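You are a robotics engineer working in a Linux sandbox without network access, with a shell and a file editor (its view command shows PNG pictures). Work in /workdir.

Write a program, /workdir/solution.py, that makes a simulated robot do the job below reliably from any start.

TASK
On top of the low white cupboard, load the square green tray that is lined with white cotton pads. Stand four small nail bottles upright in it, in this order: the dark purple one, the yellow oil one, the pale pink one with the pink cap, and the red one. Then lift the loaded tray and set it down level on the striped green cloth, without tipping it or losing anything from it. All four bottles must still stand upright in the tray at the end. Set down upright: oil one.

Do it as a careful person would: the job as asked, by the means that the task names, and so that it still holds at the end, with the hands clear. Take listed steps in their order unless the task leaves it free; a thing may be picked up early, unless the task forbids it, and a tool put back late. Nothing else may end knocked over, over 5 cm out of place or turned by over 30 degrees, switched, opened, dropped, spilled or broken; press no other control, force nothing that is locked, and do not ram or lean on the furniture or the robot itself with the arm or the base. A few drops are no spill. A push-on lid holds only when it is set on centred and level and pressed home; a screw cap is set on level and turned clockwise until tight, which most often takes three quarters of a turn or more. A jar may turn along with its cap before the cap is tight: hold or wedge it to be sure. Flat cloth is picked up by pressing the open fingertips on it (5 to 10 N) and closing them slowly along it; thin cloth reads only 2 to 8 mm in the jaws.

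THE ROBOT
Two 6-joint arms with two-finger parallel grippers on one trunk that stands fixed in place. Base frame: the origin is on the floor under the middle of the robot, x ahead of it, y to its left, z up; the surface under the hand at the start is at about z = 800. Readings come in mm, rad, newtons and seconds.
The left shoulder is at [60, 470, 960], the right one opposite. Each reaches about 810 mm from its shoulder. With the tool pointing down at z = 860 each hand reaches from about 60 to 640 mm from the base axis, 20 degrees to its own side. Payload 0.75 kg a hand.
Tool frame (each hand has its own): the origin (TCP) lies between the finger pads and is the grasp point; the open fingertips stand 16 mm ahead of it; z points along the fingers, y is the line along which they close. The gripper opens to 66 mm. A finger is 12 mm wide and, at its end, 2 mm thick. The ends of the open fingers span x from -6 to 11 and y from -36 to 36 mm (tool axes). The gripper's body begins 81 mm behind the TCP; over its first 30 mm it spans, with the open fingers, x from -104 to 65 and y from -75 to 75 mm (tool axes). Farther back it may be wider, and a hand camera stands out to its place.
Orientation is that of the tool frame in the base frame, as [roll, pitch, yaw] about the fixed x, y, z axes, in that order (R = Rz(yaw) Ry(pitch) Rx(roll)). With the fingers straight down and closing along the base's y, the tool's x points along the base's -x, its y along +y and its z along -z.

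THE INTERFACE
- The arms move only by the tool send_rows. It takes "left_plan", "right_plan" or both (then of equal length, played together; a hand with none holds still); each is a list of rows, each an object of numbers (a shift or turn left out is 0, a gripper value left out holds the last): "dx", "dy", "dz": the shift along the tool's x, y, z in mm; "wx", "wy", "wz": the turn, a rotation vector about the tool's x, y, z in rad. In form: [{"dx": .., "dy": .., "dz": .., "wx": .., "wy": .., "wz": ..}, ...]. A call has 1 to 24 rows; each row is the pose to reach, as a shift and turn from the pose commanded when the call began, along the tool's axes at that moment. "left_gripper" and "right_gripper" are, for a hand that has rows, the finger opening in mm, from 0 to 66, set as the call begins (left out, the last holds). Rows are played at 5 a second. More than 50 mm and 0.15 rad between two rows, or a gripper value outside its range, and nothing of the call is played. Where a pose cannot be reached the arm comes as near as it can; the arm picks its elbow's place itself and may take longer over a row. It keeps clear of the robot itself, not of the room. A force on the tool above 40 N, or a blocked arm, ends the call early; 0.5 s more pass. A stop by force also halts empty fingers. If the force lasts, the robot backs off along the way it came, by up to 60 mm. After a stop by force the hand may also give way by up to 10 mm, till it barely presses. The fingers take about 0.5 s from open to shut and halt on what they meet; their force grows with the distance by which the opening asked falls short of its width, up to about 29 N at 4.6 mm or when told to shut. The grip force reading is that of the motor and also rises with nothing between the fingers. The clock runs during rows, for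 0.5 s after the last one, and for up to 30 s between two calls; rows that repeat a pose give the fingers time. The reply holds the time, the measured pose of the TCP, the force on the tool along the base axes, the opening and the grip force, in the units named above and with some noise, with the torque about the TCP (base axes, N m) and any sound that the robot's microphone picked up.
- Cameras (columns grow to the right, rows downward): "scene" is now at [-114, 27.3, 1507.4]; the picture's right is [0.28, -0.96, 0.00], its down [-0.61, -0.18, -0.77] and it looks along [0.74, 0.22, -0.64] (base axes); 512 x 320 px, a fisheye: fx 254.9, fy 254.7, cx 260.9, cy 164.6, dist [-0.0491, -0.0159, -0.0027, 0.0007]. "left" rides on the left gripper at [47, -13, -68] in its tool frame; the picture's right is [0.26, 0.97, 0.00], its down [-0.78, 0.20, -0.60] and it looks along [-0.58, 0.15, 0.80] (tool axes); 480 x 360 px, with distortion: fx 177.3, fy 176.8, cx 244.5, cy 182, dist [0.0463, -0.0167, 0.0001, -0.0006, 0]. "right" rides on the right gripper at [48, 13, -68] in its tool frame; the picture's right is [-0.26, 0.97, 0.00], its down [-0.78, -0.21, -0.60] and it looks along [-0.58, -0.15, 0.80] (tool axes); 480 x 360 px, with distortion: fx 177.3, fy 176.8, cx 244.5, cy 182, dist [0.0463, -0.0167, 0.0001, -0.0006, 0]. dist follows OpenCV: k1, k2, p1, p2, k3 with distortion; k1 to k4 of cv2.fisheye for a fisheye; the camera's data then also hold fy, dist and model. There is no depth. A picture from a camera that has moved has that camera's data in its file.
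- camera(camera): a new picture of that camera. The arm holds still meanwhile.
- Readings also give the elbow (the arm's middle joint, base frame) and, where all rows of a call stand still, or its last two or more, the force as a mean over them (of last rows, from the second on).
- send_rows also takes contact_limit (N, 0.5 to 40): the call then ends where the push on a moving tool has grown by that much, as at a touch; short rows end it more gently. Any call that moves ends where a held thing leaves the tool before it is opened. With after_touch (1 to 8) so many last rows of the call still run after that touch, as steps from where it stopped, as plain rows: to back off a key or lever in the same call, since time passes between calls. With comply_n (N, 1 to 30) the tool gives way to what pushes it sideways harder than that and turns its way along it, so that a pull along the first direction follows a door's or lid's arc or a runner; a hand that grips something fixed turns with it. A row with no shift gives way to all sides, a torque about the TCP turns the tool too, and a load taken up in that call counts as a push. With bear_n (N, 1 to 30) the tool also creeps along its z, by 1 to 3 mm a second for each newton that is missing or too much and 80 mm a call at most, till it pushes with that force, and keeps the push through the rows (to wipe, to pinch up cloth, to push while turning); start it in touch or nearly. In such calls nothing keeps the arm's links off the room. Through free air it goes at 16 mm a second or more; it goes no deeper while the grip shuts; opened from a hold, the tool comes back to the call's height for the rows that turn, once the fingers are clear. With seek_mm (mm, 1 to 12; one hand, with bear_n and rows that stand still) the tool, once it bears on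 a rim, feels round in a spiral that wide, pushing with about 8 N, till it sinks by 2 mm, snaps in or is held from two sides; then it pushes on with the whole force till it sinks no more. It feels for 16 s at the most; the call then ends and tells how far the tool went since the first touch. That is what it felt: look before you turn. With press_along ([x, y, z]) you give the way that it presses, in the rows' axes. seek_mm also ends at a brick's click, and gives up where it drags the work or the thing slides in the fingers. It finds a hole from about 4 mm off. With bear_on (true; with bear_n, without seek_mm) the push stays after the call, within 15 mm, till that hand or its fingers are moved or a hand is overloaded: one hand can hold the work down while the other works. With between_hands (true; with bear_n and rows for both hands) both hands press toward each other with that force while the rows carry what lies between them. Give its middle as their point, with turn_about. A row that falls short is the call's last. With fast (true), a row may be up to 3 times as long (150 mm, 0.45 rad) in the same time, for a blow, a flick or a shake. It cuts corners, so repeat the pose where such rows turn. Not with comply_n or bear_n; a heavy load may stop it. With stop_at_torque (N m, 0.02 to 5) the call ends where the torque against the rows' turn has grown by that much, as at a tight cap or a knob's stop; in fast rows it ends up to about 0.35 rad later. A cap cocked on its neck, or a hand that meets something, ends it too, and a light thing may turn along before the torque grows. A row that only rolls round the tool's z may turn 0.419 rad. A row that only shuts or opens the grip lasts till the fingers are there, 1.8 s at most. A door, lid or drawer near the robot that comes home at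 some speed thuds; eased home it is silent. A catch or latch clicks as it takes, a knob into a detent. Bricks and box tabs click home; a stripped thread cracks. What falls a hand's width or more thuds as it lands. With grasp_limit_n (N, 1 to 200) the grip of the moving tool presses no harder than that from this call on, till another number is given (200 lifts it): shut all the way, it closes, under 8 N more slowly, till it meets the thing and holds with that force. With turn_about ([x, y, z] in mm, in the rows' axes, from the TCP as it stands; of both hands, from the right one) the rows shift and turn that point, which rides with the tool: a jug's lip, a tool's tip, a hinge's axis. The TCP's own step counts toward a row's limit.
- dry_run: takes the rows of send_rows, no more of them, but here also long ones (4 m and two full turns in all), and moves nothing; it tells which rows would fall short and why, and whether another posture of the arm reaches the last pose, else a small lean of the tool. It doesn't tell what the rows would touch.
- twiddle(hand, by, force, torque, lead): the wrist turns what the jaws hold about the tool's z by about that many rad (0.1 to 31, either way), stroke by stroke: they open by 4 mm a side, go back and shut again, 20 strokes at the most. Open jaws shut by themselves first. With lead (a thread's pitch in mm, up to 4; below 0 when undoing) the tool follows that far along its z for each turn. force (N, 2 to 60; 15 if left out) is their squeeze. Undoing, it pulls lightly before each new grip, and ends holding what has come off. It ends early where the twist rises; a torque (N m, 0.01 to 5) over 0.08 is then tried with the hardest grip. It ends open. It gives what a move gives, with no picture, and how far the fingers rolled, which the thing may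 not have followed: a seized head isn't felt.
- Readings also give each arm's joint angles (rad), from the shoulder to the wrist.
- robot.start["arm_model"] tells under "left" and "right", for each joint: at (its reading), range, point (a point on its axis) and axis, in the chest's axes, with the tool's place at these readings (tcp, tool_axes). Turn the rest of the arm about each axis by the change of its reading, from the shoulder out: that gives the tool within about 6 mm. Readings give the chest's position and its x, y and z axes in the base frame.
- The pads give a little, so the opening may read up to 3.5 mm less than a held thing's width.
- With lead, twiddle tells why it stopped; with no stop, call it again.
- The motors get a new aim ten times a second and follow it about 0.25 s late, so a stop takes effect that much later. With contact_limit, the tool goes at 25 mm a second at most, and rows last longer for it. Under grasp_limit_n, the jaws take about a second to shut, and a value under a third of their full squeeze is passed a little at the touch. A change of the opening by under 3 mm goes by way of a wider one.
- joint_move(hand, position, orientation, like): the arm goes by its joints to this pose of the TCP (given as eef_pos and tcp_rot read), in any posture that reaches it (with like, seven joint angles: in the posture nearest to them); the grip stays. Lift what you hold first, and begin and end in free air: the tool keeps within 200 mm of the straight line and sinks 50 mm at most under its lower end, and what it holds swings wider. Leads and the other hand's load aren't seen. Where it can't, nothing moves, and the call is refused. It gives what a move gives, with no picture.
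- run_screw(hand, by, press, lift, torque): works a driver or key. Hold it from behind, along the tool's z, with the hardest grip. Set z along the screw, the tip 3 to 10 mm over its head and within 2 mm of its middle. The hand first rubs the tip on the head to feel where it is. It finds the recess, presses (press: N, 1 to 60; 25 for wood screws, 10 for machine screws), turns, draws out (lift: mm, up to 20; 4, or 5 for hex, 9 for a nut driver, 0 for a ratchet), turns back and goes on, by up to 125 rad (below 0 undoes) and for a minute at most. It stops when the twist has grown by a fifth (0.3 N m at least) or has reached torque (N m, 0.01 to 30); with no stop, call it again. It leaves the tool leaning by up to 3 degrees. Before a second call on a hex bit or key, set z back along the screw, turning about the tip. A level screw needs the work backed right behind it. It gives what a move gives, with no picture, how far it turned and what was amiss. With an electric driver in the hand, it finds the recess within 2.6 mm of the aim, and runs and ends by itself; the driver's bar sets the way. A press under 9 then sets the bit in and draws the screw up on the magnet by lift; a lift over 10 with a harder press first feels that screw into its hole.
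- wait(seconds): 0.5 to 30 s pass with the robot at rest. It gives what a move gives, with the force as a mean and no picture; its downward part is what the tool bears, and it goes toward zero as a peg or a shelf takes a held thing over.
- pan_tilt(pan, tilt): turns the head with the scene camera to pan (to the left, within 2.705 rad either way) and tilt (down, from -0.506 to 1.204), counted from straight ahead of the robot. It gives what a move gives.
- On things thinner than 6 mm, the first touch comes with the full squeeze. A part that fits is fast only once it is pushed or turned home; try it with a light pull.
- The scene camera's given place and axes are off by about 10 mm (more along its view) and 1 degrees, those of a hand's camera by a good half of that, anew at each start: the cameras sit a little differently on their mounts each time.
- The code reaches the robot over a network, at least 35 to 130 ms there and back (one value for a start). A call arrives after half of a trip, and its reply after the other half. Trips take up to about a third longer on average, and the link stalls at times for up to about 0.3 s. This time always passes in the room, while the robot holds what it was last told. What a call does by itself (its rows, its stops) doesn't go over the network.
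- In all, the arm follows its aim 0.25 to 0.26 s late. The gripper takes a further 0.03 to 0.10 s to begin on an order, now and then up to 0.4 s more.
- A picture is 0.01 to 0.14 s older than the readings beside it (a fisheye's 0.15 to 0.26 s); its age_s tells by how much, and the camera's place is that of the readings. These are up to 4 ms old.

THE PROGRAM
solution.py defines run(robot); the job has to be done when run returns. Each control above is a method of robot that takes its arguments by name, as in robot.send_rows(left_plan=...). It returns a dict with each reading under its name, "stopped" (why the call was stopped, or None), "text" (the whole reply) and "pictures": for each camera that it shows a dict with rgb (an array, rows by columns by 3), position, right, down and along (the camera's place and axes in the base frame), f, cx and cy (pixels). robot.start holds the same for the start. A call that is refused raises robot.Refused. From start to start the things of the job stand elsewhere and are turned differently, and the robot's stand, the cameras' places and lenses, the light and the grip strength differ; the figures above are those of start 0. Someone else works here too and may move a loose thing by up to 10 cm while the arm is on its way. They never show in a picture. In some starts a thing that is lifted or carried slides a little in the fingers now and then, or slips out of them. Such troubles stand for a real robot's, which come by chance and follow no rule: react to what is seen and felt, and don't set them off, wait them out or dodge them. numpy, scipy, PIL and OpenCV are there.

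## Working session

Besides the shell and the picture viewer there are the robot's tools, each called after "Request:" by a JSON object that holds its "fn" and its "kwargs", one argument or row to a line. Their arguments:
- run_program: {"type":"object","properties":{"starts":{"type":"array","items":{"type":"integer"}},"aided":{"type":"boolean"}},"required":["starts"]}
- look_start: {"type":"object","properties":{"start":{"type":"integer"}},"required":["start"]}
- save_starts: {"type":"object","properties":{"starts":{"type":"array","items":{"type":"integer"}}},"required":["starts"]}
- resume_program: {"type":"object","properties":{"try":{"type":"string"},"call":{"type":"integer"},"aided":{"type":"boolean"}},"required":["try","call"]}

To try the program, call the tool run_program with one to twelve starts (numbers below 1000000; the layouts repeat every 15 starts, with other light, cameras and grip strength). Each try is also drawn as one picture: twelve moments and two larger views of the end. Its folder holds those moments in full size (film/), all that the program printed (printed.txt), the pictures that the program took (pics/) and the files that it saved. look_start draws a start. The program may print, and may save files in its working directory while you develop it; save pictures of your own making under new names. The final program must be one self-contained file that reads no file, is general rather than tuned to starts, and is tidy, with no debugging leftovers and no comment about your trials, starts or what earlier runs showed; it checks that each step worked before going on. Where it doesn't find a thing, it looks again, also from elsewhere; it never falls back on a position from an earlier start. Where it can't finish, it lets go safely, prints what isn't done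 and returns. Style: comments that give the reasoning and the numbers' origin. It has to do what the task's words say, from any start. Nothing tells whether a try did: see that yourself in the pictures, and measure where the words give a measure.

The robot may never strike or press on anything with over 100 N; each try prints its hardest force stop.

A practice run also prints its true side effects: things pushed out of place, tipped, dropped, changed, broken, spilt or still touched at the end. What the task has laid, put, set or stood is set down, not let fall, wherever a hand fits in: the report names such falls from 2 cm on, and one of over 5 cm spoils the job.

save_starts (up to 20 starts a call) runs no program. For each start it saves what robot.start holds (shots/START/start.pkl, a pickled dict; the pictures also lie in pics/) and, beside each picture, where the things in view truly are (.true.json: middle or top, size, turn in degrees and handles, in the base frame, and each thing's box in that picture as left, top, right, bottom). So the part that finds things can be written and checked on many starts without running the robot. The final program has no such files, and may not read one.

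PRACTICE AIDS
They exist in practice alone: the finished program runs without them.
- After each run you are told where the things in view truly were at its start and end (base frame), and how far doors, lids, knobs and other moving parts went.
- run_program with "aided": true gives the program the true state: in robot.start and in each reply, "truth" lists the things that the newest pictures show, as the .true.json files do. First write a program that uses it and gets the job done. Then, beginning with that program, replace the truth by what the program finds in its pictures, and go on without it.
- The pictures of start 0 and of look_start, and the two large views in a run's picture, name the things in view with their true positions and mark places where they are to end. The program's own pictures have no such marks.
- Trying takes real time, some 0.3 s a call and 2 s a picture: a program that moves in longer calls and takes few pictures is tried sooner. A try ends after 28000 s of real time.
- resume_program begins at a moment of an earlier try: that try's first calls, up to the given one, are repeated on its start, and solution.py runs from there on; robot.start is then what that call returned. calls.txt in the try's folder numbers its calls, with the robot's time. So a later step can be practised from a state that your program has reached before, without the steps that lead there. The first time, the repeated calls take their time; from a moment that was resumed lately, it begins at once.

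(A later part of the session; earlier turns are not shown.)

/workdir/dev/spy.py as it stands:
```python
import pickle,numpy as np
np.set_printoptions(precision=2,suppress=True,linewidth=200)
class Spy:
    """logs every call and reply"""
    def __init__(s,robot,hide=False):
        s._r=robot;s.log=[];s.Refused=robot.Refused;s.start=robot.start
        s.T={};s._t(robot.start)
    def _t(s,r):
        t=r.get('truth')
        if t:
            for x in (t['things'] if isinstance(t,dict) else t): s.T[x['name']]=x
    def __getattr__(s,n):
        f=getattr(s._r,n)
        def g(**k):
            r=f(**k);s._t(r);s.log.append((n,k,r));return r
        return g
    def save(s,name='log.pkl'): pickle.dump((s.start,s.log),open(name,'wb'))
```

```bash
cd /workdir; cat dev/p3_view.py dev/p4_find.py
```

```text
from p2_arm import *
#--
TRAY_HALF, TRAY_HIGH = 65.0, 12.0
FINGER = np.array([[15.6, 16.2, -15.0], [10.4, 0.0, 16.0], [0.0, 0.0, 16.0], [-14.5, 3.9, -25.0]])
FINGER_HULL = np.array([[x, y, z] for z, xs, ys in [(16, (0, 10.4), (0, 2)), (-15, (-12, 16.5), (3, 17.5)), (-27, (-18, 18), (4, 22)),
                                                    (-42, (-26, 27), (5, 27)), (-55, (-25, 27), (6, 30)), (-70, (-21, 21), (7, 29))]
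                        for x in xs for y in ys], float).reshape(-1, 4, 3)
SIDES = np.array([[1.0, 0, 0], [0, 1.0, 0], [-1.0, 0, 0], [0, -1.0, 0]])


def sample(image, uv):
    if image.ndim == 3:
        return np.stack([sample(image[..., k], uv) for k in range(3)], -1)
    return map_coordinates(image, [uv[..., 1], uv[..., 0]], order=1, mode='nearest')


def fingers(points, width):
    """Points of one finger, placed on both at this opening."""
    one = points + [0, width / 2, 0]
    return one, one * [1, -1, 1]


class View:
    def __init__(self, picture, hand=None):
        self.picture, self.hand = picture, hand
        rgb = picture['rgb'].astype(np.float32)
        self.size = np.array(rgb.shape[1::-1])
        soft = cv2.GaussianBlur(rgb, (0, 0), 2)[::3, ::3].reshape(-1, 3)
        light = soft.mean(1)
        bright = light >= np.percentile(light, 65)
        tint = soft[bright] / (light[bright, None] + 1e-3)
        white = np.median(tint, 0)
        for _ in range(3):
            near = np.linalg.norm(tint - white, axis=1) < 0.05
            white = np.median(tint[near], 0) if near.sum() > 20 else white
        self.rgb = (rgb / (white * np.median(light[bright]) + 1e-3)).astype(np.float32)
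        self.light = cv2.GaussianBlur(self.rgb.mean(2), (0, 0), 0.7)
        self.teal = cv2.GaussianBlur(self.rgb[..., 1] - self.rgb[..., 0], (0, 0), 0.6)
        r, g, b = np.moveaxis(cv2.GaussianBlur(self.rgb, (0, 0), 0.6), -1, 0)
        self.black = np.clip(1 - np.maximum(r, g) / 0.7, 0, 1)
        self.pink = np.clip(np.minimum(r - g, 0.28 + 2 * (b - g)) / (r + g + 0.2), 0, 0.2) / 0.16 * np.clip(4 * g / (r + 0.01) - 1, 0, 1)
        self.given = (np.array(picture['position'], float),
                      Rotation.from_matrix(np.c_[picture['right'], picture['down'], picture['along']]).as_matrix())
        if hand:
            self.width = hand.width
            R = self.given[1] @ hand.mount_R.T
            q = hand.chain.solve(self.given[0] - R @ hand.mount_p, R, hand.q)
            self.q = hand.q.copy() if q is None else q
        self.update()

    def update(self):
        """Takes the camera's place, and the part of the picture that the fingers leave free, from the calibration."""
        self.free = np.ones(self.light.shape, np.uint8)
        if not self.hand:
            self.place, self.axes = self.given
            return
        self.place, self.axes = self.hand.camera(self.q)
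        p, R = self.hand.camera_on_tool()
        for finger in fingers(FINGER_HULL, self.width):
            uv = np.clip(self.lens((finger - p) @ R), -3000, 3000).astype(np.int32)
            for k in range(len(uv) - 1):
                cv2.fillConvexPoly(self.free, cv2.convexHull(uv[k:k + 2].reshape(-1, 2)), 0)
        self.free = cv2.erode(self.free, np.ones((5, 5), np.uint8))

    def lens(self, points):
        """Pixels of points given in the camera's axes."""
        c, d = self.picture, self.picture['dist']
        xy = points[..., :2] / np.maximum(points[..., 2:], 1.0)
        x, y = xy[..., 0], xy[..., 1]
        r2 = x * x + y * y
        if c['model'] == 'fisheye':
            r = np.sqrt(r2) + 1e-9
            t2 = np.arctan(r) ** 2
            k = np.sqrt(t2) * (1 + t2 * (d[0] + t2 * (d[1] + t2 * (d[2] + t2 * d[3])))) / r
            u, v = x * k, y * k
        else:
            r2 = np.minimum(r2, 3.2)        # the picture's corners; beyond them the polynomial folds back
            k = 1 + r2 * (d[0] + r2 * (d[1] + r2 * d[4]))
            u = x * k + 2 * d[2] * x * y + d[3] * (r2 + 2 * x * x)
            v = y * k + 2 * d[3] * x * y + d[2] * (r2 + 2 * y * y)
        return np.stack([c['f'] * u + c['cx'], c['fy'] * v + c['cy']], -1)

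    def pixels(self, points):
        return self.lens((points - self.place) @ self.axes)

    def shows(self, uv):
        inside = ((uv > 2) & (uv < self.size - 3)).all(-1)
        i = np.clip(np.round(uv), 0, self.size - 1).astype(int)
        return inside & (self.free[i[..., 1], i[..., 0]] > 0)

    def edges(self, image, uv, normal, span, rate):
        """Seeks, within span pixels along each normal, the best place where image falls.
        rate(before, fall, after) scores the places. Gives the pixels found and their scores."""
        s = np.arange(-span - 3, span + 3.01, 0.25)
        along = normal[:, ::-1] * [1, -1]
        line = uv[:, None] + s[:, None] * normal[:, None]
        profile = np.mean([sample(image, line + k * along[:, None]) for k in (-1, 0, 1)], 0)
        fall = -4 * gaussian_filter1d(profile, 2, axis=1, order=1)
        peak = (np.abs(s) <= span) & (fall >= np.roll(fall, 1, 1)) & (fall >= np.roll(fall, -1, 1))
        score = np.where(peak, rate(np.roll(profile, 10, 1), fall, np.roll(profile, -10, 1)), -1)
        row, i = np.arange(len(uv)), np.clip(score.argmax(1), 1, len(s) - 2)
        a, b, c = fall[row, i - 1], fall[row, i], fall[row, i + 1]
        at = s[i] + 0.25 * np.clip((a - c) / (2 * (a - 2 * b + c) - 1e-9), -1, 1)
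        return uv + at[:, None] * normal, score[row, i]


def normals(uv, ahead):
    """Unit vectors across the picture's lines from uv to ahead."""
    t = unit(ahead - uv)
    return np.stack([t[..., 1], -t[..., 0]], -1)


class Hand(Arm):
    def __init__(self, robot, side):
        super().__init__(robot, side)
        picture = robot.start['pictures'][side]
        self.mount_p = self.read_R.T @ (picture['position'] - self.read_p)
        self.mount_R = self.read_R.T @ Rotation.from_matrix(
            np.c_[picture['right'], picture['down'], picture['along']]).as_matrix()
        self.mount = np.zeros(6)
        self.mount_seen = None

    def camera_on_tool(self, mount=None):
        mount = self.mount if mount is None else mount
        return self.mount_p + mount[:3], turn(mount[3:]) @ self.mount_R

    def camera(self, q, offset=None, mount=None):
        p, R = self.chain.pose(q + (self.offset if offset is None else offset))
        cp, cR = self.camera_on_tool(mount)
        return p + R @ cp, R @ cR

    def look(self):
        return View(self.robot.camera(camera=self.side)['pictures'][self.side], self)


MOUNT_SPREAD = np.array([7.0, 7.0, 7.0, 0.01, 0.01, 0.01])


def finger_outline(width):
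    points, tangents = [], []
    for sign, corners in zip((1, -1), fingers(FINGER, width)):
        for k, part in enumerate((np.linspace(0.1, 0.9, 14), np.linspace(0.3, 0.7, 5), np.linspace(0.1, 0.9, 14))):
            points.append(corners[k] + part[:, None] * (corners[k + 1] - corners[k]))
            tangents.append(np.tile(sign * unit(corners[k + 1] - corners[k]), (len(part), 1)))
    return np.vstack(points), np.vstack(tangents)


def fit_mount(hand, views):
    """Finds where the camera truly sits from the outline of the black fingertips. True if it did."""
    def seen(view, points, mount):
        p, R = hand.camera_on_tool(mount)
        return view.lens((points - p) @ R)

    def outward(view, points, tangents, mount):
        uv = seen(view, points, mount)
        return uv, -normals(uv, seen(view, points + 0.1 * tangents, mount))

    shifts = np.stack(np.meshgrid(*[np.arange(-21, 22, 2.0)] * 3), -1).reshape(-1, 1, 3)
    score = 0
    for view in views:
        points, tangents = (a[::2] for a in finger_outline(view.width))
        _, normal = outward(view, points, tangents, np.zeros(6))
        uv = seen(view, points - shifts, np.zeros(6))
        image = np.minimum(cv2.GaussianBlur(view.light, (0, 0), 2), 0.6)
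        score = score + (sample(image, uv + 3 * normal) - sample(image, uv - 3 * normal)).sum(1)
    mount = np.r_[shifts[score.argmax(), 0], 0, 0, 0]
    for span in (8, 4, 2):
        found = []
        for view in views:
            points, tangents = finger_outline(view.width)
            uv, normal = outward(view, points, tangents, mount)
            uv, score = view.edges(-view.light, uv, normal, span, lambda a, fall, b: fall * (a > -0.4))
            ok = score > 0.05
            found.append((view, points[ok], uv[ok], normal[ok]))

        def misses(x):
            return np.concatenate([((seen(v, p, x) - uv) * n).sum(1) for v, p, uv, n in found] + [0.5 * x / MOUNT_SPREAD])
        fit = least_squares(misses, mount, loss='soft_l1', f_scale=0.4, x_scale=MOUNT_SPREAD)
        mount = fit.x
    if (np.abs(fit.fun[:-6]) < 0.8).sum() < 0.6 * len(views) * len(finger_outline(0)[0]):
        return False
    hand.mount = mount
    # The edges' errors are alike along an edge: count them as one pixel each, though they scatter by a tenth.
    hand.mount_seen = mount, np.linalg.cholesky(fit.jac.T @ fit.jac).T
    return True


class TrayFit:
    """The tray's pose (middle of its underside, axes) in one view."""

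    def __init__(self, view, p, R, spans=(8, 4, 2.5), spread=(20, 20, 2, 0.01, 0.01, 0.1)):
        self.view, self.p, self.R, self.good = view, p, R, False
        self.counts, self.expected = np.zeros(4, int), 0
        p0, R0, x = p, R, np.zeros(6)
        spread = np.array(spread, float)
        for span in spans:
            points, tangents, side = self.outline()
            uv = view.pixels(self.p + points @ self.R.T)
            normal = normals(uv, view.pixels(self.p + (points + tangents) @ self.R.T))
            normal *= np.sign(((uv - view.pixels(self.p + points @ self.R.T * 0.9 + self.R[:, 2] * (0.1 * points[:, 2:]))) * normal).sum(1))[:, None]
            self.expected = int(view.shows(uv).sum())
            uv, score = view.edges(view.teal, uv, normal, span, lambda a, fall, b: fall - 0.3 * np.abs(b))
            ok = (score > 0.012) & view.shows(uv) & (sample(view.light, uv + 3 * normal) > 0.25)
            if ok.sum() < 12:
                return
            points, uv, normal, side = points[ok], uv[ok], normal[ok], side[ok]

            def misses(x):
                seen = view.pixels(p0 + x[:3] + points @ (turn(x[3:]) @ R0).T)
                return np.r_[((seen - uv) * normal).sum(1), x / spread]

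            def loss(z):
                # Cauchy's loss for the edges, a plain square for the expected pose.
                t = 1 + z * np.r_[np.ones(len(uv)), np.zeros(6)]
                return np.array([np.r_[np.log(t[:-6]), z[-6:]], 1 / t, np.r_[-1 / t[:-6] ** 2, np.zeros(6)]])
            fit = least_squares(misses, x, loss=loss, f_scale=span / 6, x_scale=[1, 1, 1, 0.01, 0.01, 0.01], max_nfev=30)
            x = fit.x
            self.p, self.R = p0 + x[:3], turn(x[3:]) @ R0
        ok = np.abs(fit.fun[:-6]) < 1.0
        self.points, self.uv, self.normal = points[ok], uv[ok], normal[ok]
        self.counts = np.bincount(side[ok], minlength=4)
        self.good = min(self.counts[::2].sum(), self.counts[1::2].sum()) >= 10 and ok.sum() >= 0.45 * self.expected

    def outline(self):
        """Points on the tray's outline: a wall's foot where its outer face shows, else its top."""
        eye = self.R.T @ (self.view.place - self.p)
        s = np.linspace(-60, 60, 40)[:, None]
        points = [TRAY_HALF * n + s * np.cross(UP, n) + UP * (0 if eye @ n > TRAY_HALF else TRAY_HIGH) for n in SIDES]
        return np.vstack(points), np.repeat(np.cross(UP, SIDES), len(s), 0), np.repeat(np.arange(4), len(s))


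MAP_X, MAP_Y = np.arange(150, 760, 3.0), np.arange(-600, 400, 3.0)


def from_above(views, z, value):
    """Maps value(rgb) on the level z. Gives the map and where any view shows it."""
    grid = np.stack(np.meshgrid(MAP_X, MAP_Y, [z], indexing='ij'), -1)[:, :, 0]
    total, weight = 0, 0
    for view in views:
        uv = view.pixels(grid).astype(np.float32)
        rgb = cv2.remap(cv2.GaussianBlur(view.rgb, (0, 0), 0.8), uv[..., 0], uv[..., 1], cv2.INTER_LINEAR)
        away = np.linalg.norm(grid - view.place, axis=-1)
        w = view.shows(uv) * (view.place[2] - z) / away ** 3 * (away < 6 * (view.place[2] - z))
        total, weight = total + w * value(rgb), weight + w
    return (total / (weight + 1e-12)).astype(np.float32), (weight > 0).astype(np.float32)


def tealness(rgb):
    """How much greener than red; nothing where blue is lacking too, as in leaf green."""
    r, g, b = np.moveaxis(rgb, -1, 0)
    return np.clip(np.minimum(g - r, 1.5 * (b - r)) / (g + r + 0.15), 0, 0.2)


def match(image, seen, pattern, half, least_seen):
    """The best place and turn of a square pattern(u, v) -> (value, weight) by correlation over the seen part."""
    s = np.arange(-int(half * 1.42 / 3), int(half * 1.42 / 3) + 1) * 3.0
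    x, y = np.meshgrid(s, s, indexing='ij')
    best = (-1, None, None)
    for a in np.radians(np.arange(0, 90, 5)):
        value, weight = (np.float32(t) for t in pattern(np.abs(x * np.cos(a) + y * np.sin(a)), np.abs(y * np.cos(a) - x * np.sin(a))))
        weight /= weight.sum()

        def mean(picture, kernel):
            return cv2.filter2D(picture * seen, -1, kernel * weight, borderType=cv2.BORDER_CONSTANT)
        n = np.maximum(mean(1, 1), 1e-3)
        mi, mv = mean(image, 1) / n, mean(1, value) / n
        spread = (np.maximum(mean(image * image, 1) / n - mi * mi, 0) + 1e-4) * (np.maximum(mean(1, value * value) / n - mv * mv, 0) + 1e-3)
        score = (mean(image, value) / n - mi * mv) / np.sqrt(spread) * n ** 0.3 * (n > least_seen)
        i, j = np.unravel_index(score.argmax(), score.shape)
        if score[i, j] > best[0]:
            best = (score[i, j], np.array([MAP_X[i], MAP_Y[j], 0]), a)
    return best


def tray_pattern(u, v):
    """A green frame and cross round four white pads, on a ground that isn't green."""
    far, near = np.maximum(u, v), np.minimum(u, v)
    return (far < 67) & ((far > 55) | (near < 5)), (far < 78) & ~((near > 4) & (near < 11) & (far < 55))


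def seek_tray(views, table):
    score, p, a = match(*from_above(views, table + 6, tealness), tray_pattern, 78, 0.3)
    return (p + table * UP, yawed(a), score) if score > 0.35 else None


OFFSET_SPREAD = np.radians([1.5, 1.0, 1.0, 3.0, 1.2, 1.5])


def calibrate(hands, fits, table):
    """Finds the joints' offsets and the cameras' mounts under which the tray lies still and level in all the fits.
    Gives the tray's pose and the edges' mean miss in pixels."""
    start = [np.r_[h.offset, h.mount] for h in hands] + [fits[-1].p[:2], [table, bearing(fits[-1].R[:, 0])]]
    scale = np.r_[np.tile(np.r_[OFFSET_SPREAD, MOUNT_SPREAD], len(hands)), 5, 5, 5, 0.02]

    def misses(x):
        out = []
        for fit in fits:
            k = 12 * hands.index(fit.view.hand)
            place, axes = fit.view.hand.camera(fit.view.q, x[k:k + 6], x[k + 6:k + 12])
            R = yawed(x[-1] + np.round((bearing(fit.R[:, 0]) - x[-1]) / (np.pi / 2)) * np.pi / 2)
            seen = fit.view.lens((fit.points[::3] @ R.T + x[-4:-1] - place) @ axes)
            out.append(((seen - fit.uv[::3]) * fit.normal[::3]).sum(1))
        for k, hand in enumerate(hands):
            out += [x[12 * k:12 * k + 6] / OFFSET_SPREAD, hand.mount_seen[1] @ (x[12 * k + 6:12 * k + 12] - hand.mount_seen[0])]
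        return np.concatenate(out + [[(x[-2] - table) / 4]])
    fit = least_squares(misses, np.concatenate(start), x_scale=scale, loss='soft_l1', f_scale=2.0, max_nfev=20)
    for k, hand in enumerate(hands):
        hand.offset, hand.mount = fit.x[12 * k:12 * k + 6], fit.x[12 * k + 6:12 * k + 12]
    ends = np.cumsum([len(f.points[::3]) for f in fits])
    return (fit.x[-4:-1], yawed(fit.x[-1])), max(np.abs(part).mean() for part in np.split(fit.fun, ends)[:-1])
from p3_view import *
#--
BODY_RADIUS, BODY_HIGH, CAP_RADIUS, CAP_TOP = 15.0, 33.0, 9.5, 75.0
CAP_PROFILE = [35.5, 47.0, 73.3, CAP_TOP], [9.3, 9.35, 7.7, 6.8]
LIQUID_HUE = {'purple': 0.65, 'oil': -1.3, 'red': 0.0}
STANDING = (15, 15, 1.5, 0.01, 0.01)


def across(axis):
    """Two unit vectors square to axis and to each other; the first is level."""
    first = unit(np.cross(UP, axis)) if abs(axis[2]) < 0.7 else unit(np.cross([0, 1.0, 0], axis))
    return first, np.cross(axis, first)


class Bottle:
    def __init__(self, kind, foot, axis=UP):
        self.kind, self.foot, self.axis = kind, np.asarray(foot, float), unit(axis)

    def at(self, height):
        return self.foot + np.multiply.outer(height, self.axis)

    def tilt(self):
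        return float(np.arccos(np.clip(self.axis[2], -1, 1)))

    def varied(self, x):
        """Shifted by x[:3] and tilted by x[3:] about the middle of the cap."""
        axis = unit(self.axis + x[3:] @ across(self.axis))
        return Bottle(self.kind, self.at(55.0) + x[:3] - 55 * axis, axis)

    def distance(self, points):
        """From each point to the bottle, taken as two cylinders; below 0 inside."""
        d = points - self.foot
        h = d @ self.axis
        r = np.sqrt(np.maximum((d * d).sum(-1) - h * h, 0))

        def cylinder(radius, high):
            a, b = r - radius, np.maximum(h - high, -h)
            return np.hypot(np.maximum(a, 0), np.maximum(b, 0)) + np.minimum(np.maximum(a, b), 0)
        return np.minimum(cylinder(BODY_RADIUS, BODY_HIGH), cylinder(CAP_RADIUS, CAP_TOP))

    def outline(self, eye):
        """Points on the cap's outline as seen from eye, and the outward direction at each."""
        side = unit(np.cross(self.axis, eye - self.foot))
        near, high = np.cross(side, self.axis), (eye - self.foot) @ self.axis
        h = np.linspace(38, 71, 9)
        r = np.interp(h, *CAP_PROFILE)[:, None]
        points, outward = [self.at(h) + r * side, self.at(h) - r * side], [np.tile(side, (9, 1)), np.tile(-side, (9, 1))]
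        a = np.linspace(-0.8, 0.8, 5)[:, None]
        for end, sign in ((0, -1), (-1, 1)):
            h, r = CAP_PROFILE[0][end], CAP_PROFILE[1][end]
            ring = np.sin(a) * side + np.cos(a) * near * (-sign if high > h else sign)
            points.append(self.at(h) + r * ring)
            sight = unit(points[-1] - eye)
            out = np.cross(np.cross(self.axis, ring), sight)
            outward.append(unit(out * np.sign(out @ self.axis)[:, None] * sign))
        return np.vstack(points), np.vstack(outward)

    def hue(self, views):
        """The liquid's colour as an angle (red less green, blue less green), and its strength."""
        total, n = np.zeros(3), 0
        for view in views:
            side = unit(np.cross(self.axis, view.place - self.foot))
            near = np.cross(side, self.axis)
            ring = np.array([11 * (np.cos(a) * near + np.sin(a) * side) for a in (-1.1, -0.55, 0, 0.55, 1.1)])
            uv = view.pixels(self.at(np.array([21.0, 24.0, 27.0]))[:, None] + ring).reshape(-1, 2)
            uv = uv[view.shows(uv)]
            total, n = total + sample(view.rgb, uv).sum(0), n + len(uv)
        r, g, b = total / max(n, 1)
        return np.arctan2(b - g, r - g), np.hypot(b - g, r - g) / (r + g + b + 0.1)


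def cap_image(view, kind):
    return view.pink if kind == 'pink' else view.black


def fit_cap(views, guess, spread=STANDING, reach=(6.0, 3.0, 1.5)):
    """Fits the cap's outline; reach is how far (mm) each round seeks its edges.
    Gives the bottle and the views that agree with it."""
    x, spread, bottle = np.zeros(5), np.array(spread, float), guess
    for mm in reach:
        found = []
        for view in views:
            points, outward = bottle.outline(view.place)
            uv = view.pixels(points)
            step = view.pixels(points + outward) - uv
            scale, shown = np.median(np.linalg.norm(step, axis=1)), view.shows(uv)
            if shown.sum() < 10:
                continue
            uv, score = view.edges(cap_image(view, guess.kind), uv, unit(step), max(mm * scale, 1.5),
                                   lambda a, fall, b: fall * (a > 0.4) * (a - b > 0.15))
            found.append((view, shown & (score > 0.04), uv, unit(step), shown))
        if sum(f[1].sum() for f in found) < 8:
            return guess, []

        def misses(x):
            b = guess.varied(x)
            return [((v.pixels(b.outline(v.place)[0]) - uv) * n).sum(1)[ok] for v, ok, uv, n, _ in found]
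        x = robust_fit(lambda x: np.concatenate(misses(x)), x, spread, mm / 2)
        bottle = guess.varied(x)
    agree = []
    for (view, ok, _, _, shown), miss in zip(found, misses(x)):
        close = np.zeros(len(ok), bool)
        close[ok] = np.abs(miss) < 1.3
        parts = np.add.reduceat([close, shown], [0, 9, 18, 23], axis=1, dtype=int)
        if close.sum() >= 0.6 * shown.sum() and (parts[0] >= np.minimum(parts[1] // 2, 2)).all() and close[18:].sum() >= 2:
            agree.append(view)
    return bottle, agree


def robust_fit(misses, x, spread, scale):
    """Least squares with Cauchy's loss on misses(x) (pixels), which lets wrong edges go, and x held near 0 by spread."""
    for _ in range(8):
        r = misses(x)
        J = np.stack([(misses(x + 1e-3 * d) - r) / 1e-3 for d in np.diag(spread)], 1)
        w = 1 / (1 + (r / scale) ** 2)
        step = np.linalg.solve(J.T @ (J * w[:, None]) + np.eye(len(x)), -J.T @ (w * r) - x / spread)
        x = x + step * spread
        if np.abs(J @ step).max() < 0.02:
            break
    return x


def cap_scores(views, kind, feet, axis):
    """For each of feet: how much the views show a cap there, and none beside or over it."""
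    total, count = 0, 0
    for view in views:
        middle = feet + 55 * axis
        sight = unit(view.place - middle)
        side = unit(np.cross(axis, sight))
        up = np.cross(sight, side)
        # Half the cap's length as seen: its ends are discs, which add to it when seen from above.
        half = 19.8 * (up @ axis)[..., None] * up + 8 * np.abs(sight @ axis)[..., None] * up
        image = cap_image(view, kind)

        def at(offset):
            uv = view.pixels(middle + offset).astype(np.float32)
            return cv2.remap(image, uv[..., 0], uv[..., 1], cv2.INTER_LINEAR), view.shows(uv)
        inside, shown = zip(*[at(o) for o in (half - 4 * up, 4 * up - half, 5 * side, -5 * side)])
        outside = [value * seen for value, seen in (at(o) for o in (half + 4 * up, -4 * up - half, 14 * side, -14 * side))]
        shown = np.all(shown, 0) * 250 / np.maximum(np.linalg.norm(middle - view.place, axis=-1), 250)
        total = total + shown * np.clip((np.min(inside, 0) + np.mean(inside, 0)) / 2 - np.mean(outside, 0), 0, 1)
        count = count + shown
    return (total / (count + 0.5)).astype(np.float32)


def right_colour(bottle, views):
    hue, strength = bottle.hue(views)
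    if bottle.kind == 'pink':
        return strength < 0.1
    return strength > 0.04 and min(LIQUID_HUE, key=lambda k: abs(wrap(hue - LIQUID_HUE[k]))) == bottle.kind \
        and abs(wrap(hue - LIQUID_HUE[bottle.kind])) < 0.7


def seek_bottle(views, kind, table, near=None, radius=40, lying=False, least=1):
    """Finds a bottle anywhere, or within radius of a place, that at least so many views agree on; else None."""
    if near is None:
        xs, ys = MAP_X, MAP_Y
    else:
        xs, ys = (c + np.arange(-radius, radius + 1, 3.0) for c in near[:2])
    feet = np.stack(np.meshgrid(xs, ys, [table + lying * BODY_RADIUS], indexing='ij'), -1)[:, :, 0]
    guesses = []
    for axis in [heading(a) for a in np.radians(np.arange(0, 360, 15))] if lying else [UP]:
        score = cap_scores(views, kind, feet, axis)
        peaks = (score == cv2.dilate(score, np.ones((7, 7), np.uint8))) & (score > 0.15)
        guesses += [(s, Bottle(kind, foot, axis)) for s, foot in zip(score[peaks], feet[peaks])]
    guesses = [g for _, g in sorted(guesses, key=lambda g: -g[0])[:60] if right_colour(g, views)]
    for guess in guesses[:6]:
        bottle, agree = fit_cap(views, guess, (15, 15, 3, 0.2, 0.05) if lying else STANDING)
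        if len(agree) >= least and right_colour(bottle, agree):
            return bottle
    return None


CLOTH_HALF = 100.0


def cloth_pattern(u, v):
    far = np.maximum(u, v)
    return far < CLOTH_HALF, (far > CLOTH_HALF - 45) & (far < CLOTH_HALF + 15)


def seek_cloth(views, table, tray):
    image, seen = from_above(views, table + 3, lambda rgb: np.minimum(tealness(rgb), 0.05) * 4)
    grid = np.stack(np.meshgrid(MAP_X, MAP_Y, [0], indexing='ij'), -1)[:, :, 0]
    seen *= np.abs((grid - tray[0]) @ tray[1])[..., :2].max(-1) > TRAY_HALF + 6
    score, p, a = match(image, seen, cloth_pattern, CLOTH_HALF + 15, 0.4)
    return (p + table * UP, yawed(a), score) if score > 0.5 else None
```

```bash
cd /workdir; cat dev/p5_plan.py; cat dev/tracer.py
```

```text
from p4_find import *
#--
PAD = np.array([5.0, 0.0, 11.0])        # the middle of the fingertips' pads, tool frame
FINGER_END = np.array([5.2, 0.0, 16.0])
SLACK = 24.0
GRIP_HEIGHT = 60.0
CARRY = 19.0
OPEN_PICK, OPEN_PLACE, OPEN_WALL = 46.0, 32.0, 13.0
ROOM = 12.0


def hand_points(width):
    """Points on the right hand's fingers, rail and camera (tool frame)."""
    finger = [a + t * (b - a) for a, b in zip(FINGER_HULL, FINGER_HULL[1:]) for t in (0, 1 / 3, 2 / 3)]
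    finger = np.array([c[k] + t * (c[k + 2] - c[k]) for c in finger for k in (0, 1) for t in np.linspace(0, 1, 4)])
    rail = [[x, y, z] for x in (-21, 0, 21) for y in np.linspace(-75, 75, 13) for z in (-72, -95)]
    camera = [[x, y, z] for x, z in ((41, -73), (54, -64), (60, -72), (65, -81)) for y in (3, 15, 27)]
    bracket = [[x, y, z] for x, z in ((-55, -105), (-80, -105), (-104, -105), (-104, -135)) for y in (-25, 0, 25)]
    return np.vstack([*fingers(finger, width), rail, camera, bracket])


HAND = {w: hand_points(w) for w in (OPEN_PICK, OPEN_PLACE, OPEN_WALL)}
BOTTLE_POINTS = np.array([r * heading(a) + h * UP for a in np.arange(12) * np.pi / 6
                          for r, h in ((BODY_RADIUS, 0), (BODY_RADIUS, BODY_HIGH), (CAP_RADIUS, 55), (CAP_RADIUS, CAP_TOP))])


def room(points, others):
    """The least distance from points to the other bottles."""
    return min([b.distance(points).min() for b in others] + [100.0])


def merit(free):
    """More than ROOM is worth nothing more; the last few millimetres are worth much."""
    return min(free, ROOM) - 3 * max(5 - free, 0)


def plan_pick(chain, foot, others):
    """The best way to take a standing bottle by its cap. Gives (merit, p, R) or None."""
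    cap, best = foot + GRIP_HEIGHT * UP, None
    for swing in np.radians([0, 12, -12, 24, -24, 36, -36, 50, -50]):
        for lean in np.radians(np.arange(18, 71, 2)):
            R = pointing(bearing(cap - chain.shoulder) + swing, lean)
            p = cap - R @ PAD
            if chain.slack(p + CARRY * UP, R) >= SLACK:
                value = merit(room(p + HAND[OPEN_PICK] @ R.T, others)) - 3 * abs(swing) - 12 * lean
                if best is None or value > best[0]:
                    best = value, p, R
                break
    return best


def plan_place(chain, held, R, spot, others):
    """The best way to stand a bottle (held: tool frame) on spot, turning only about the vertical. Gives (merit, p, R) or None."""
    w = np.cross(R @ held.axis, UP)
    R, best = turn(unit(w) * np.arctan2(np.linalg.norm(w), (R @ held.axis)[2])) @ R, None
    radial = bearing(spot - chain.shoulder) - bearing(np.cross(R[:, 1], UP))
    for swing in np.radians([0, 15, -15, 30, -30, 45, -45, 60, -60]):
        turned = yawed(radial + swing) @ R
        p = spot - turned @ held.foot
        if chain.slack(p + CARRY * UP, turned) >= SLACK:
            value = merit(room(p + HAND[OPEN_PLACE] @ turned.T, others)) - 4 * abs(swing)
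            if best is None or value > best[0]:
                best = value, p, turned
    return best


def plan_spots(chain, waiting, spots, loaded):
    """Of all ways to share out the free spots, takes the one with the most room. Gives the first bottle's spot."""
    def total(order):
        value, placed = 0, list(loaded)
        for k, (bottle, spot) in enumerate(zip(waiting, order)):
            others = placed + waiting[k + 1:]
            pick = plan_pick(chain, bottle.foot, others)
            if pick:
                held = Bottle(bottle.kind, (bottle.foot - pick[1]) @ pick[2], pick[2][2])
                place = plan_place(chain, held, pick[2], spot, others)
                way = np.linspace(bottle.foot, spot, 20) + CARRY * UP
                value += pick[0] + (place[0] if place else -100) + 0.3 * min(room(way, others), 35)
            placed.append(Bottle(bottle.kind, spot))
        return value
    return max(permutations(spots, min(len(waiting), len(spots))), key=total)[0]


def plan_carry(chain, held, start, goal, others):
    """A low way for the held bottle round the others, straight or by one corner. Gives its poses, or None."""
    (p0, R0), (p1, R1) = start, goal
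    a, b, w = p0 + R0 @ held.foot, p1 + R1 @ held.foot, turn_of(R1 @ R0.T)
    points = np.vstack([HAND[OPEN_PLACE], held.foot + BOTTLE_POINTS @ R0])
    need = min(ROOM, room(p0 + points @ R0.T, others) - 1, room(p1 + points @ R1.T, others) - 1)
    steps = np.arange(-200, 201, 16.0)
    corners = [(a + b) / 2 + [x, y, 0] for x in steps for y in steps] + [(a + b) / 2]
    corners = [c for c in corners if min(a[0], b[0]) - 45 < c[0] < max(a[0], b[0]) + 45]
    for c in sorted(corners, key=lambda c: np.linalg.norm(c - a) + np.linalg.norm(c - b)):
        first, whole = np.linalg.norm(c - a), np.linalg.norm(c - a) + np.linalg.norm(c - b)
        poses = []
        for t in eased(max(whole, 150 * np.linalg.norm(w)), 12):
            R = turn(t * w) @ R0
            p = np.array([np.interp(t * whole, [0, first, whole], k) for k in zip(a, c, b)]) - R @ held.foot
            if chain.slack(p, R) < SLACK - 8 or room(p + points @ R.T, others) < need:
                break
            poses.append((p, R))
        else:
            return poses
    return None


WALL = TRAY_HALF - 1.5
MOST_TURN = np.radians(25)
SAG = np.radians(1.0)


def tray_spots(tray, wall):
    """Four places in the tray; the two by the wall that will be gripped leave room for the inner finger."""
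    out, along = SIDES[wall], np.cross(UP, SIDES[wall])
    return [tray[0] + tray[1] @ (v * out + s * u * along + 2 * UP) for v, u in ((-36, 32), (15, 39)) for s in (1, -1)]


def plan_tray(hand, tray, cloth, bottles, walls=range(4)):
    """The best grip on a wall from which the hand reaches the cloth too. Gives (wall, p, R, the tray's turn) or None."""
    by = np.clip(wrap(bearing(cloth[1][:, 0]) - bearing(tray[1][:, 0]), np.pi / 2), -MOST_TURN, MOST_TURN)
    best = None
    for wall in walls:
        out = tray[1] @ SIDES[wall]
        along = np.cross(UP, out)
        others = bottles or [Bottle('', s) for s in tray_spots(tray, wall)]
        for sign in (1, -1):
            R = turn(SAG * along) @ pointing(bearing(sign * along), 0)
            for shift in (0, 3, -3, 6, -6, 10, -10):
                p = tray[0] + WALL * out + shift * along + 2.0 * UP - R @ FINGER_END
                ends = [(p + 60 * UP, R), (cloth[0] + yawed(by) @ (p - tray[0]), yawed(by) @ R)]
                slack = min(hand.chain.slack(*e) for e in ends)
                roll = max(abs(wrap(bearing(-e[1][:, 0]) - bearing(e[0] - hand.chain.shoulder))) for e in ends)
                value = merit(room(p + HAND[OPEN_WALL] @ R.T, others)) - 0.25 * abs(shift) - roll + 0.05 * min(slack, 90)
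                if slack >= SLACK / 2 and (best is None or value > best[0]) and all(hand.reaches(*e) for e in ends):
                    best = value, wall, p, R, by
    return best and best[1:]
"""dev wrapper: prints what Job does next to the truth"""
from p6_job import *
import p6_job,pickle,traceback
from spy import Spy
N=dict(purple='plum polish bottle',oil='cuticle oil bottle',pink='pink gel bottle',red='red polish bottle',tray='cotton pad tray',cloth='small terry cloth')
def f(x):
    if isinstance(x,np.ndarray): return '('+','.join('%.1f'%v for v in x)+')'
    return '%.1f'%x if isinstance(x,(float,np.floating)) else str(x)
LOG=open('trace.txt','w')
def say(*a): LOG.write(' '.join(map(f,a))+'\n');LOG.flush()
def foot(t,k):
    return np.array(t['centre'])-[0,0,23 if k in ORDER else 6 if k=='tray' else 3]
def run(robot):
    robot=Spy(robot);job=Job(robot);T=robot.T
    def tr(k):
        t=T.get(N[k]);return '' if not t else f"true {f(foot(t,k))} tilt {t.get('tilt')} yaw {t.get('yaw')}"
    def wrapm(name,after):
        m=getattr(job,name)
        def g(*a,**k):
            try:r=m(*a,**k)
            except Mishap as e:
                say(len(robot.log),name,'MISHAP',e);raise
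            say(len(robot.log),'%.0fs'%job.hand.reply['clock'],name,*after(r,*a));return r
        setattr(job,name,g)
    def err(k,p): return p-foot(T[N[k]],k) if N[k] in T else p
    def world(h):
        p,R=job.hand.pose();b=Bottle(h.kind,p+R@h.foot,R@h.axis);return [h.kind,'tool',h.foot,'err',err(h.kind,b.foot),'tilt',np.degrees(b.tilt()),tr(h.kind),'w',job.hand.width]
    wrapm('get_ready',lambda r:['miss',job.miss,job.nf,'tray',err('tray',job.tray[0]),'cloth',err('cloth',job.cloth[0])]+[err(k,job.bottles[k].foot) for k in ORDER]+[np.degrees(job.hand.offset)])
    wrapm('pick',lambda r,k:world(r));wrapm('in_hand',lambda r,h:world(r))
    wrapm('let_go',lambda r,k,s:[k,'seen-spot',job.bottles[k].foot-s,'err',err(k,job.bottles[k].foot),tr(k)])
    wrapm('find_bottle',lambda r,k,*a:[k,r.foot,np.degrees(r.tilt()),tr(k)])
    wrapm('find_tray',lambda r:[err('tray',job.tray[0]),tr('tray')]);wrapm('find_cloth',lambda r,*a:[err('cloth',job.cloth[0])])
    wrapm('pinch',lambda r,*a:[job.hand.pose()[0],job.hand.width])
    wrapm('tray_in_hand',lambda r,*a:[job.hand.pose()[0],job.hand.width,tr('tray'),[T[N[k]]['tilt'] for k in ORDER if N[k] in T]])
    try: job.do()
    except Exception as e:
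        say(traceback.format_exc());print(repr(e))
    for i,(n,a,r) in enumerate(robot.log):
        if r.get('stopped'):say('STOP',i+1,r['stopped'][:150])
    for h in(job.hand,job.watcher):h.robot=None
    pickle.dump(({h.side:h.__dict__ for h in(job.hand,job.watcher)},dict(table=job.table,tray=job.tray,cloth=job.cloth,bottles=job.bottles,wall=job.wall)),open('state.pkl','wb'))
    robot.save()
```

```bash
cd /workdir; cat dev/p6_job.py
```

```text
from p5_plan import *
#--
ORDER = ['purple', 'oil', 'pink', 'red']
TABLE = 800.0
PARK = np.array([290.0, 190.0, 1125.0])
LOOKOUTS = [(450, -40), (420, -260), (440, 90), (540, -120), (330, -100), (540, 40), (330, 60), (500, -330)]
ROUGH = dict(spans=(12, 6, 3, 2.5), spread=(20, 20, 15, 0.06, 0.06, 0.1))


def facing(p, target, roll=0.0):
    d = target - p
    return pointing(bearing(d), np.arctan2(np.hypot(d[0], d[1]), -d[2])) @ yawed(roll)


class Job:
    def __init__(self, robot):
        self.robot = robot
        self.hand, self.watcher = Hand(robot, 'right'), Hand(robot, 'left')
        self.table = TABLE
        self.tray = self.cloth = self.wall = None
        self.bottles = {}

    # Looking

    def look_at(self, target, distance=260.0, lean=30, swing=0, roll=0):
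        """A picture of target from the right hand, which leans further where it wouldn't reach."""
        hand, target = self.hand, np.r_[target[:2], self.table]
        for degrees in range(lean, 66, 3):
            R = pointing(bearing(target - hand.chain.shoulder) + np.radians(swing), np.radians(degrees)) @ yawed(np.radians(roll))
            p = target - distance * R[:, 2]
            p[2] = max(p[2], self.clear_height(R))
            if hand.chain.slack(p, R) > 1.5 * SLACK:
                break
        hand.move(p, R, grip=66)
        return hand.look()

    def clear_height(self, R):
        return self.table + CAP_TOP + 24 - (HAND[OPEN_PICK] @ R[2]).min()

    def watch(self, target):
        """A picture of target from the left hand."""
        target = np.r_[target[:2], self.table]
        way = unit((PARK - target) * [1, 1, 0])
        for back in range(220, 600, 20):
            p = target + min(back, (PARK - target) @ way) * way + (PARK[2] - self.table) * UP
            if self.watcher.chain.slack(p, facing(p, target)) > 2 * SLACK:
                break
        self.watcher.move(p, facing(p, target))
        return self.watcher.look()

    def fit_tray(self, view):
        """The tray's pose if this view shows it on the cupboard, near where it was or elsewhere; else None."""
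        fit = TrayFit(view, *self.tray)
        if not fit.good:
            found = seek_tray([view], self.table)
            fit = found and TrayFit(view, *found[:2])
            if not (fit and fit.good):
                return None
        was = bearing(self.tray[1][:, 0])
        return np.r_[fit.p[:2], self.table], yawed(was + wrap(bearing(fit.R[:, 0]) - was, np.pi / 2))

    def find_tray(self):
        for target, swing in [(self.tray[0], 0), (self.tray[0], 30)] + [(t, 0) for t in LOOKOUTS]:
            tray = self.fit_tray(self.look_at(target, 170 if target is self.tray[0] else 260, 15, swing))
            if tray:
                moved = np.linalg.norm(tray[0] - self.tray[0]) > 20
                self.take_tray(tray)
                if not moved:
                    return
                return self.take_tray(self.fit_tray(self.look_at(tray[0], 170, 15)) or tray)
        raise Mishap('the tray is not to be seen')

    def take_tray(self, tray):
        """What stands in the tray moves with it."""
        for kind, bottle in self.bottles.items():
            if self.loaded(kind):
                self.bottles[kind] = Bottle(kind, tray[0] + tray[1] @ self.tray[1].T @ (bottle.foot - self.tray[0]))
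        self.tray = tray

    def find_bottle(self, kind, views=()):
        """Looks where the bottle was, from three sides, and then all over the cupboard."""
        views, was = list(views), self.bottles.get(kind)
        places = [(was.foot, swing) for swing in (0, 30, -30)] if was else []
        for target, swing in places + [(t, 0) for t in LOOKOUTS]:
            views.append(self.look_at(target, 220, swing=swing))
            bottle = len(views) > 1 and (seek_bottle(views, kind, self.table, least=2) or
                                         seek_bottle(views, kind, self.table, lying=True, least=2))
            if bottle:
                self.bottles[kind] = bottle
                return bottle
        raise Mishap('the %s bottle is not to be seen' % kind)

    def find_cloth(self, views=()):
        views = list(views)
        for target in ([self.cloth[0]] if self.cloth else []) + LOOKOUTS:
            views.append(self.look_at(target, 300, 15))
            found = seek_cloth(views, self.table, self.tray)
            if found:
                self.cloth = found[:2]
                if np.linalg.norm(found[0][:2] - target[:2]) < 60:
                    return
                self.cloth = (seek_cloth(views + [self.look_at(found[0], 300, 15)], self.table, self.tray) or found)[:2]
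                return
        raise Mishap('the cloth is not to be seen')

    def loaded(self, kind):
        bottle = self.bottles.get(kind)
        return bool(bottle) and bottle.tilt() < 0.15 and np.abs((bottle.foot - self.tray[0]) @ self.tray[1])[:2].max() < TRAY_HALF - 12

    def others(self, kind):
        return [b for k, b in self.bottles.items() if k != kind]

    # Getting ready

    def get_ready(self):
        hand, watcher = self.hand, self.watcher
        watcher.move([*watcher.pose()[0][:2], PARK[2]])
        middle = np.r_[LOOKOUTS[0], TABLE]
        watcher.move(PARK, facing(PARK, middle))
        for arm in (hand, watcher):
            for attempt in range(4):
                views = []
                for width in (44, 66):
                    arm.hold(3, grip=width)
                    views.append(arm.look())
                if fit_mount(arm, views):
                    break
                arm.move(arm.pose()[0], arm.pose()[1] @ yawed(0.4))
            else:
                raise Mishap('the %s camera does not show its fingers' % arm.side)
        views = [watcher.look()]
        for target in LOOKOUTS:
            views.append(self.look_at(target))
            found = seek_tray(views[-1:], TABLE) or seek_tray(views, TABLE)
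            if found:
                break
        else:
            raise Mishap('the tray is not to be seen')
        views, fits, target = views[:1], [], found[0]
        for how in [(260, 30, 0, 0), (190, 25, -35, 0), (160, 0, 0, -50), (135, 0, 0, 50), (160, 25, 30, 0), (170, 42, 0, 0), (300, 10, -20, 0)]:
            views.append(self.look_at(target, *how))
        views += [self.look_at(t) for t in LOOKOUTS[2::-2]] + [self.look_at(LOOKOUTS[1])]
        for p, roll in [(PARK + [90, -110, 0], 0.6), (PARK + [10, -160, 0], -0.6), (PARK + [70, -60, 0], -0.3)]:
            watcher.move(p, facing(p, target, roll))
            views.append(watcher.look())
        watcher.move(PARK, facing(PARK, middle))
        for view in views:
            found = seek_tray([view], TABLE)
            fit = found and np.linalg.norm(found[0] - target) < 70 and TrayFit(view, *found[:2], **ROUGH)
            if fit and fit.good:
                fits.append(fit)
        if sum(f.view.hand is hand for f in fits) < 5:
            raise Mishap('too few pictures show the tray')
        self.tray, miss = calibrate([hand, watcher], fits, TABLE)
        self.miss=miss;self.nf=len(fits)
        if miss > 2.0:
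            raise Mishap('the pictures of the tray disagree')
        self.table = self.tray[0][2]
        for view in views:
            view.update()
        for kind in ORDER:
            self.bottles[kind] = seek_bottle(views, kind, self.table, least=2) or self.find_bottle(kind)
        self.cloth = seek_cloth(views, self.table, self.tray)
        if not self.cloth:
            self.find_cloth(views)

    # The bottles

    def hover(self, p, R):
        """Over and a little behind the grasp p, R, where the camera shows the whole bottle."""
        p = p + 45 * UP - 30 * unit(np.cross(R[:, 1], UP))
        return np.r_[p[:2], max(p[2], self.clear_height(R))], R

    def grasp_of(self, kind):
        plan = plan_pick(self.hand.chain, self.bottles[kind].foot, self.others(kind))
        if plan is None:
            raise Mishap('the %s bottle is out of reach' % kind)
        return plan[1:]

    def pick(self, kind):
        """Takes the bottle by its cap. Gives it in the tool's frame."""
        hand = self.hand
        for _ in range(4):
            was = self.bottles[kind]
            hand.move(*self.hover(*self.grasp_of(kind)), grip=OPEN_PICK)
            view = hand.look()
            bottle = seek_bottle([view], kind, self.table, was.foot) or self.find_bottle(kind, [view])
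            self.bottles[kind] = bottle
            if bottle.tilt() > 0.3:
                raise Mishap('the %s bottle lies' % kind)
            if np.linalg.norm(bottle.foot - was.foot) < 12 and hand.width < 60:
                break
        else:
            raise Mishap('the %s bottle does not stay where it is' % kind)
        p, R = self.grasp_of(kind)
        hand.move(p, R, step=12)
        for _ in range(4):
            bottle, agree = fit_cap([hand.look()], bottle, (6, 6, 1.5, 0.01, 0.01))
            if not agree:
                raise Mishap('the %s bottle is not between the fingers' % kind)
            self.bottles[kind] = bottle
            p = bottle.at(GRIP_HEIGHT) - R @ PAD
            if (np.abs((p - hand.pose()[0]) @ R) < [2.5, 1.0, 2.5]).all():
                break
            hand.move(p, R, step=6)
        hand.hold(4, grip=0)
        if not self.holds_cap():
            raise Mishap('the fingers missed the %s bottle' % kind)
        p, R = hand.pose()
        return Bottle(kind, (bottle.foot - p) @ R * [1, 0, 1], bottle.axis @ R * [1, 0, 1])

    def holds_cap(self):
        return 12 < self.hand.width < 22

    def in_hand(self, held):
        """Where the bottle now sits in the fingers."""
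        if not self.holds_cap():
            raise Mishap('the %s bottle has slipped out' % held.kind)
        p, R = self.hand.pose()
        bottle, agree = fit_cap([self.hand.look()], Bottle(held.kind, p + R @ held.foot, R @ held.axis), (1, 1, 5, 0.08, 0.08), (8.0, 4.0, 2.5, 1.5))
        return Bottle(held.kind, (bottle.foot - p) @ R, bottle.axis @ R) if agree else held

    def free_spots(self):
        spots = tray_spots(self.tray, self.wall)
        for kind in filter(self.loaded, ORDER):
            spots.pop(int(np.argmin([np.linalg.norm(s - self.bottles[kind].foot) for s in spots])))
        return spots

    def load(self, kind):
        hand = self.hand
        held = self.pick(kind)
        hand.free = False
        hand.move(hand.pose()[0] + CARRY * UP, step=6)
        held = self.in_hand(held)
        tray = self.fit_tray(self.watcher.look())
        if tray and np.linalg.norm(tray[0] - self.tray[0]) > 7:
            self.take_tray(tray)
        waiting = [self.bottles[k] for k in ORDER if not self.loaded(k)]
        spot = plan_spots(hand.chain, waiting, self.free_spots(), [self.bottles[k] for k in ORDER if self.loaded(k)])
        _, p, R = plan_place(hand.chain, held, hand.pose()[1], spot, self.others(kind))
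        way = plan_carry(hand.chain, held, hand.pose(), (p + (CARRY - 2) * UP, R), self.others(kind))
        if way is None:
            raise Mishap('no way')
        hand.follow(way)
        held = self.in_hand(held)
        _, p, R = plan_place(hand.chain, held, hand.pose()[1], spot, self.others(kind))
        hand.move(p + 9 * UP, R, step=6, within=2)
        hand.move(p - 1.0 * UP, R, step=4)
        self.let_go(kind, spot)

    def let_go(self, kind, spot):
        hand = self.hand
        hand.hold(4, grip=OPEN_PLACE)
        hand.free = True
        p, R = hand.pose()
        hand.follow(hand.line(p + 30 * UP, R, 10) + [self.hover(p, R)])
        bottle, agree = fit_cap([hand.look()], Bottle(kind, spot), (6, 6, 1.5, 0.03, 0.03))
        self.bottles[kind] = bottle
        if not agree:
            self.find_bottle(kind)

    # The tray

    def carry_tray(self):
        hand = self.hand
        self.find_cloth()
        self.find_tray()
        wall, p, R, by = plan_tray(hand, self.tray, self.cloth, list(self.bottles.values()))
        self.watch(self.tray[0])
        hand.move(p + 105 * UP, R, grip=OPEN_WALL, within=2)
        hand.look()
        hand.move(p + 18 * UP, R, step=10, within=1.2)
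        hand.look()
        hand.move(p, R, step=5, within=1.5)
        self.pinch()
        p, R = hand.pose()
        hand.free = False
        hand.move(p + 30 * UP, R, step=5)
        self.tray_in_hand()
        goal = self.cloth[0] * [1, 1, 0] + self.table * UP + yawed(by) @ (p - self.tray[0])
        hand.move(goal + 30 * UP, yawed(by) @ R, step=10)
        self.watch(self.cloth[0])
        self.tray_in_hand()
        hand.move(goal + 1 * UP, yawed(by) @ R, step=4)
        self.tray_in_hand()
        hand.hold(4, grip=OPEN_WALL - 2)
        hand.free = True
        hand.move(hand.pose()[0] + 110 * UP, step=10)
        self.take_tray((self.cloth[0] * [1, 1, 0] + self.table * UP, yawed(by) @ self.tray[1]))
        self.find_tray()

    def pinch(self):
        self.hand.hold(5, grip=0)

    def tray_in_hand(self):
        self.watcher.look()
        self.hand.look()

    def do(self):
        self.get_ready()
        self.wall = plan_tray(self.hand, self.tray, self.cloth, [])[0]
        for kind in ORDER:
            self.load(kind)
        self.carry_tray()
```

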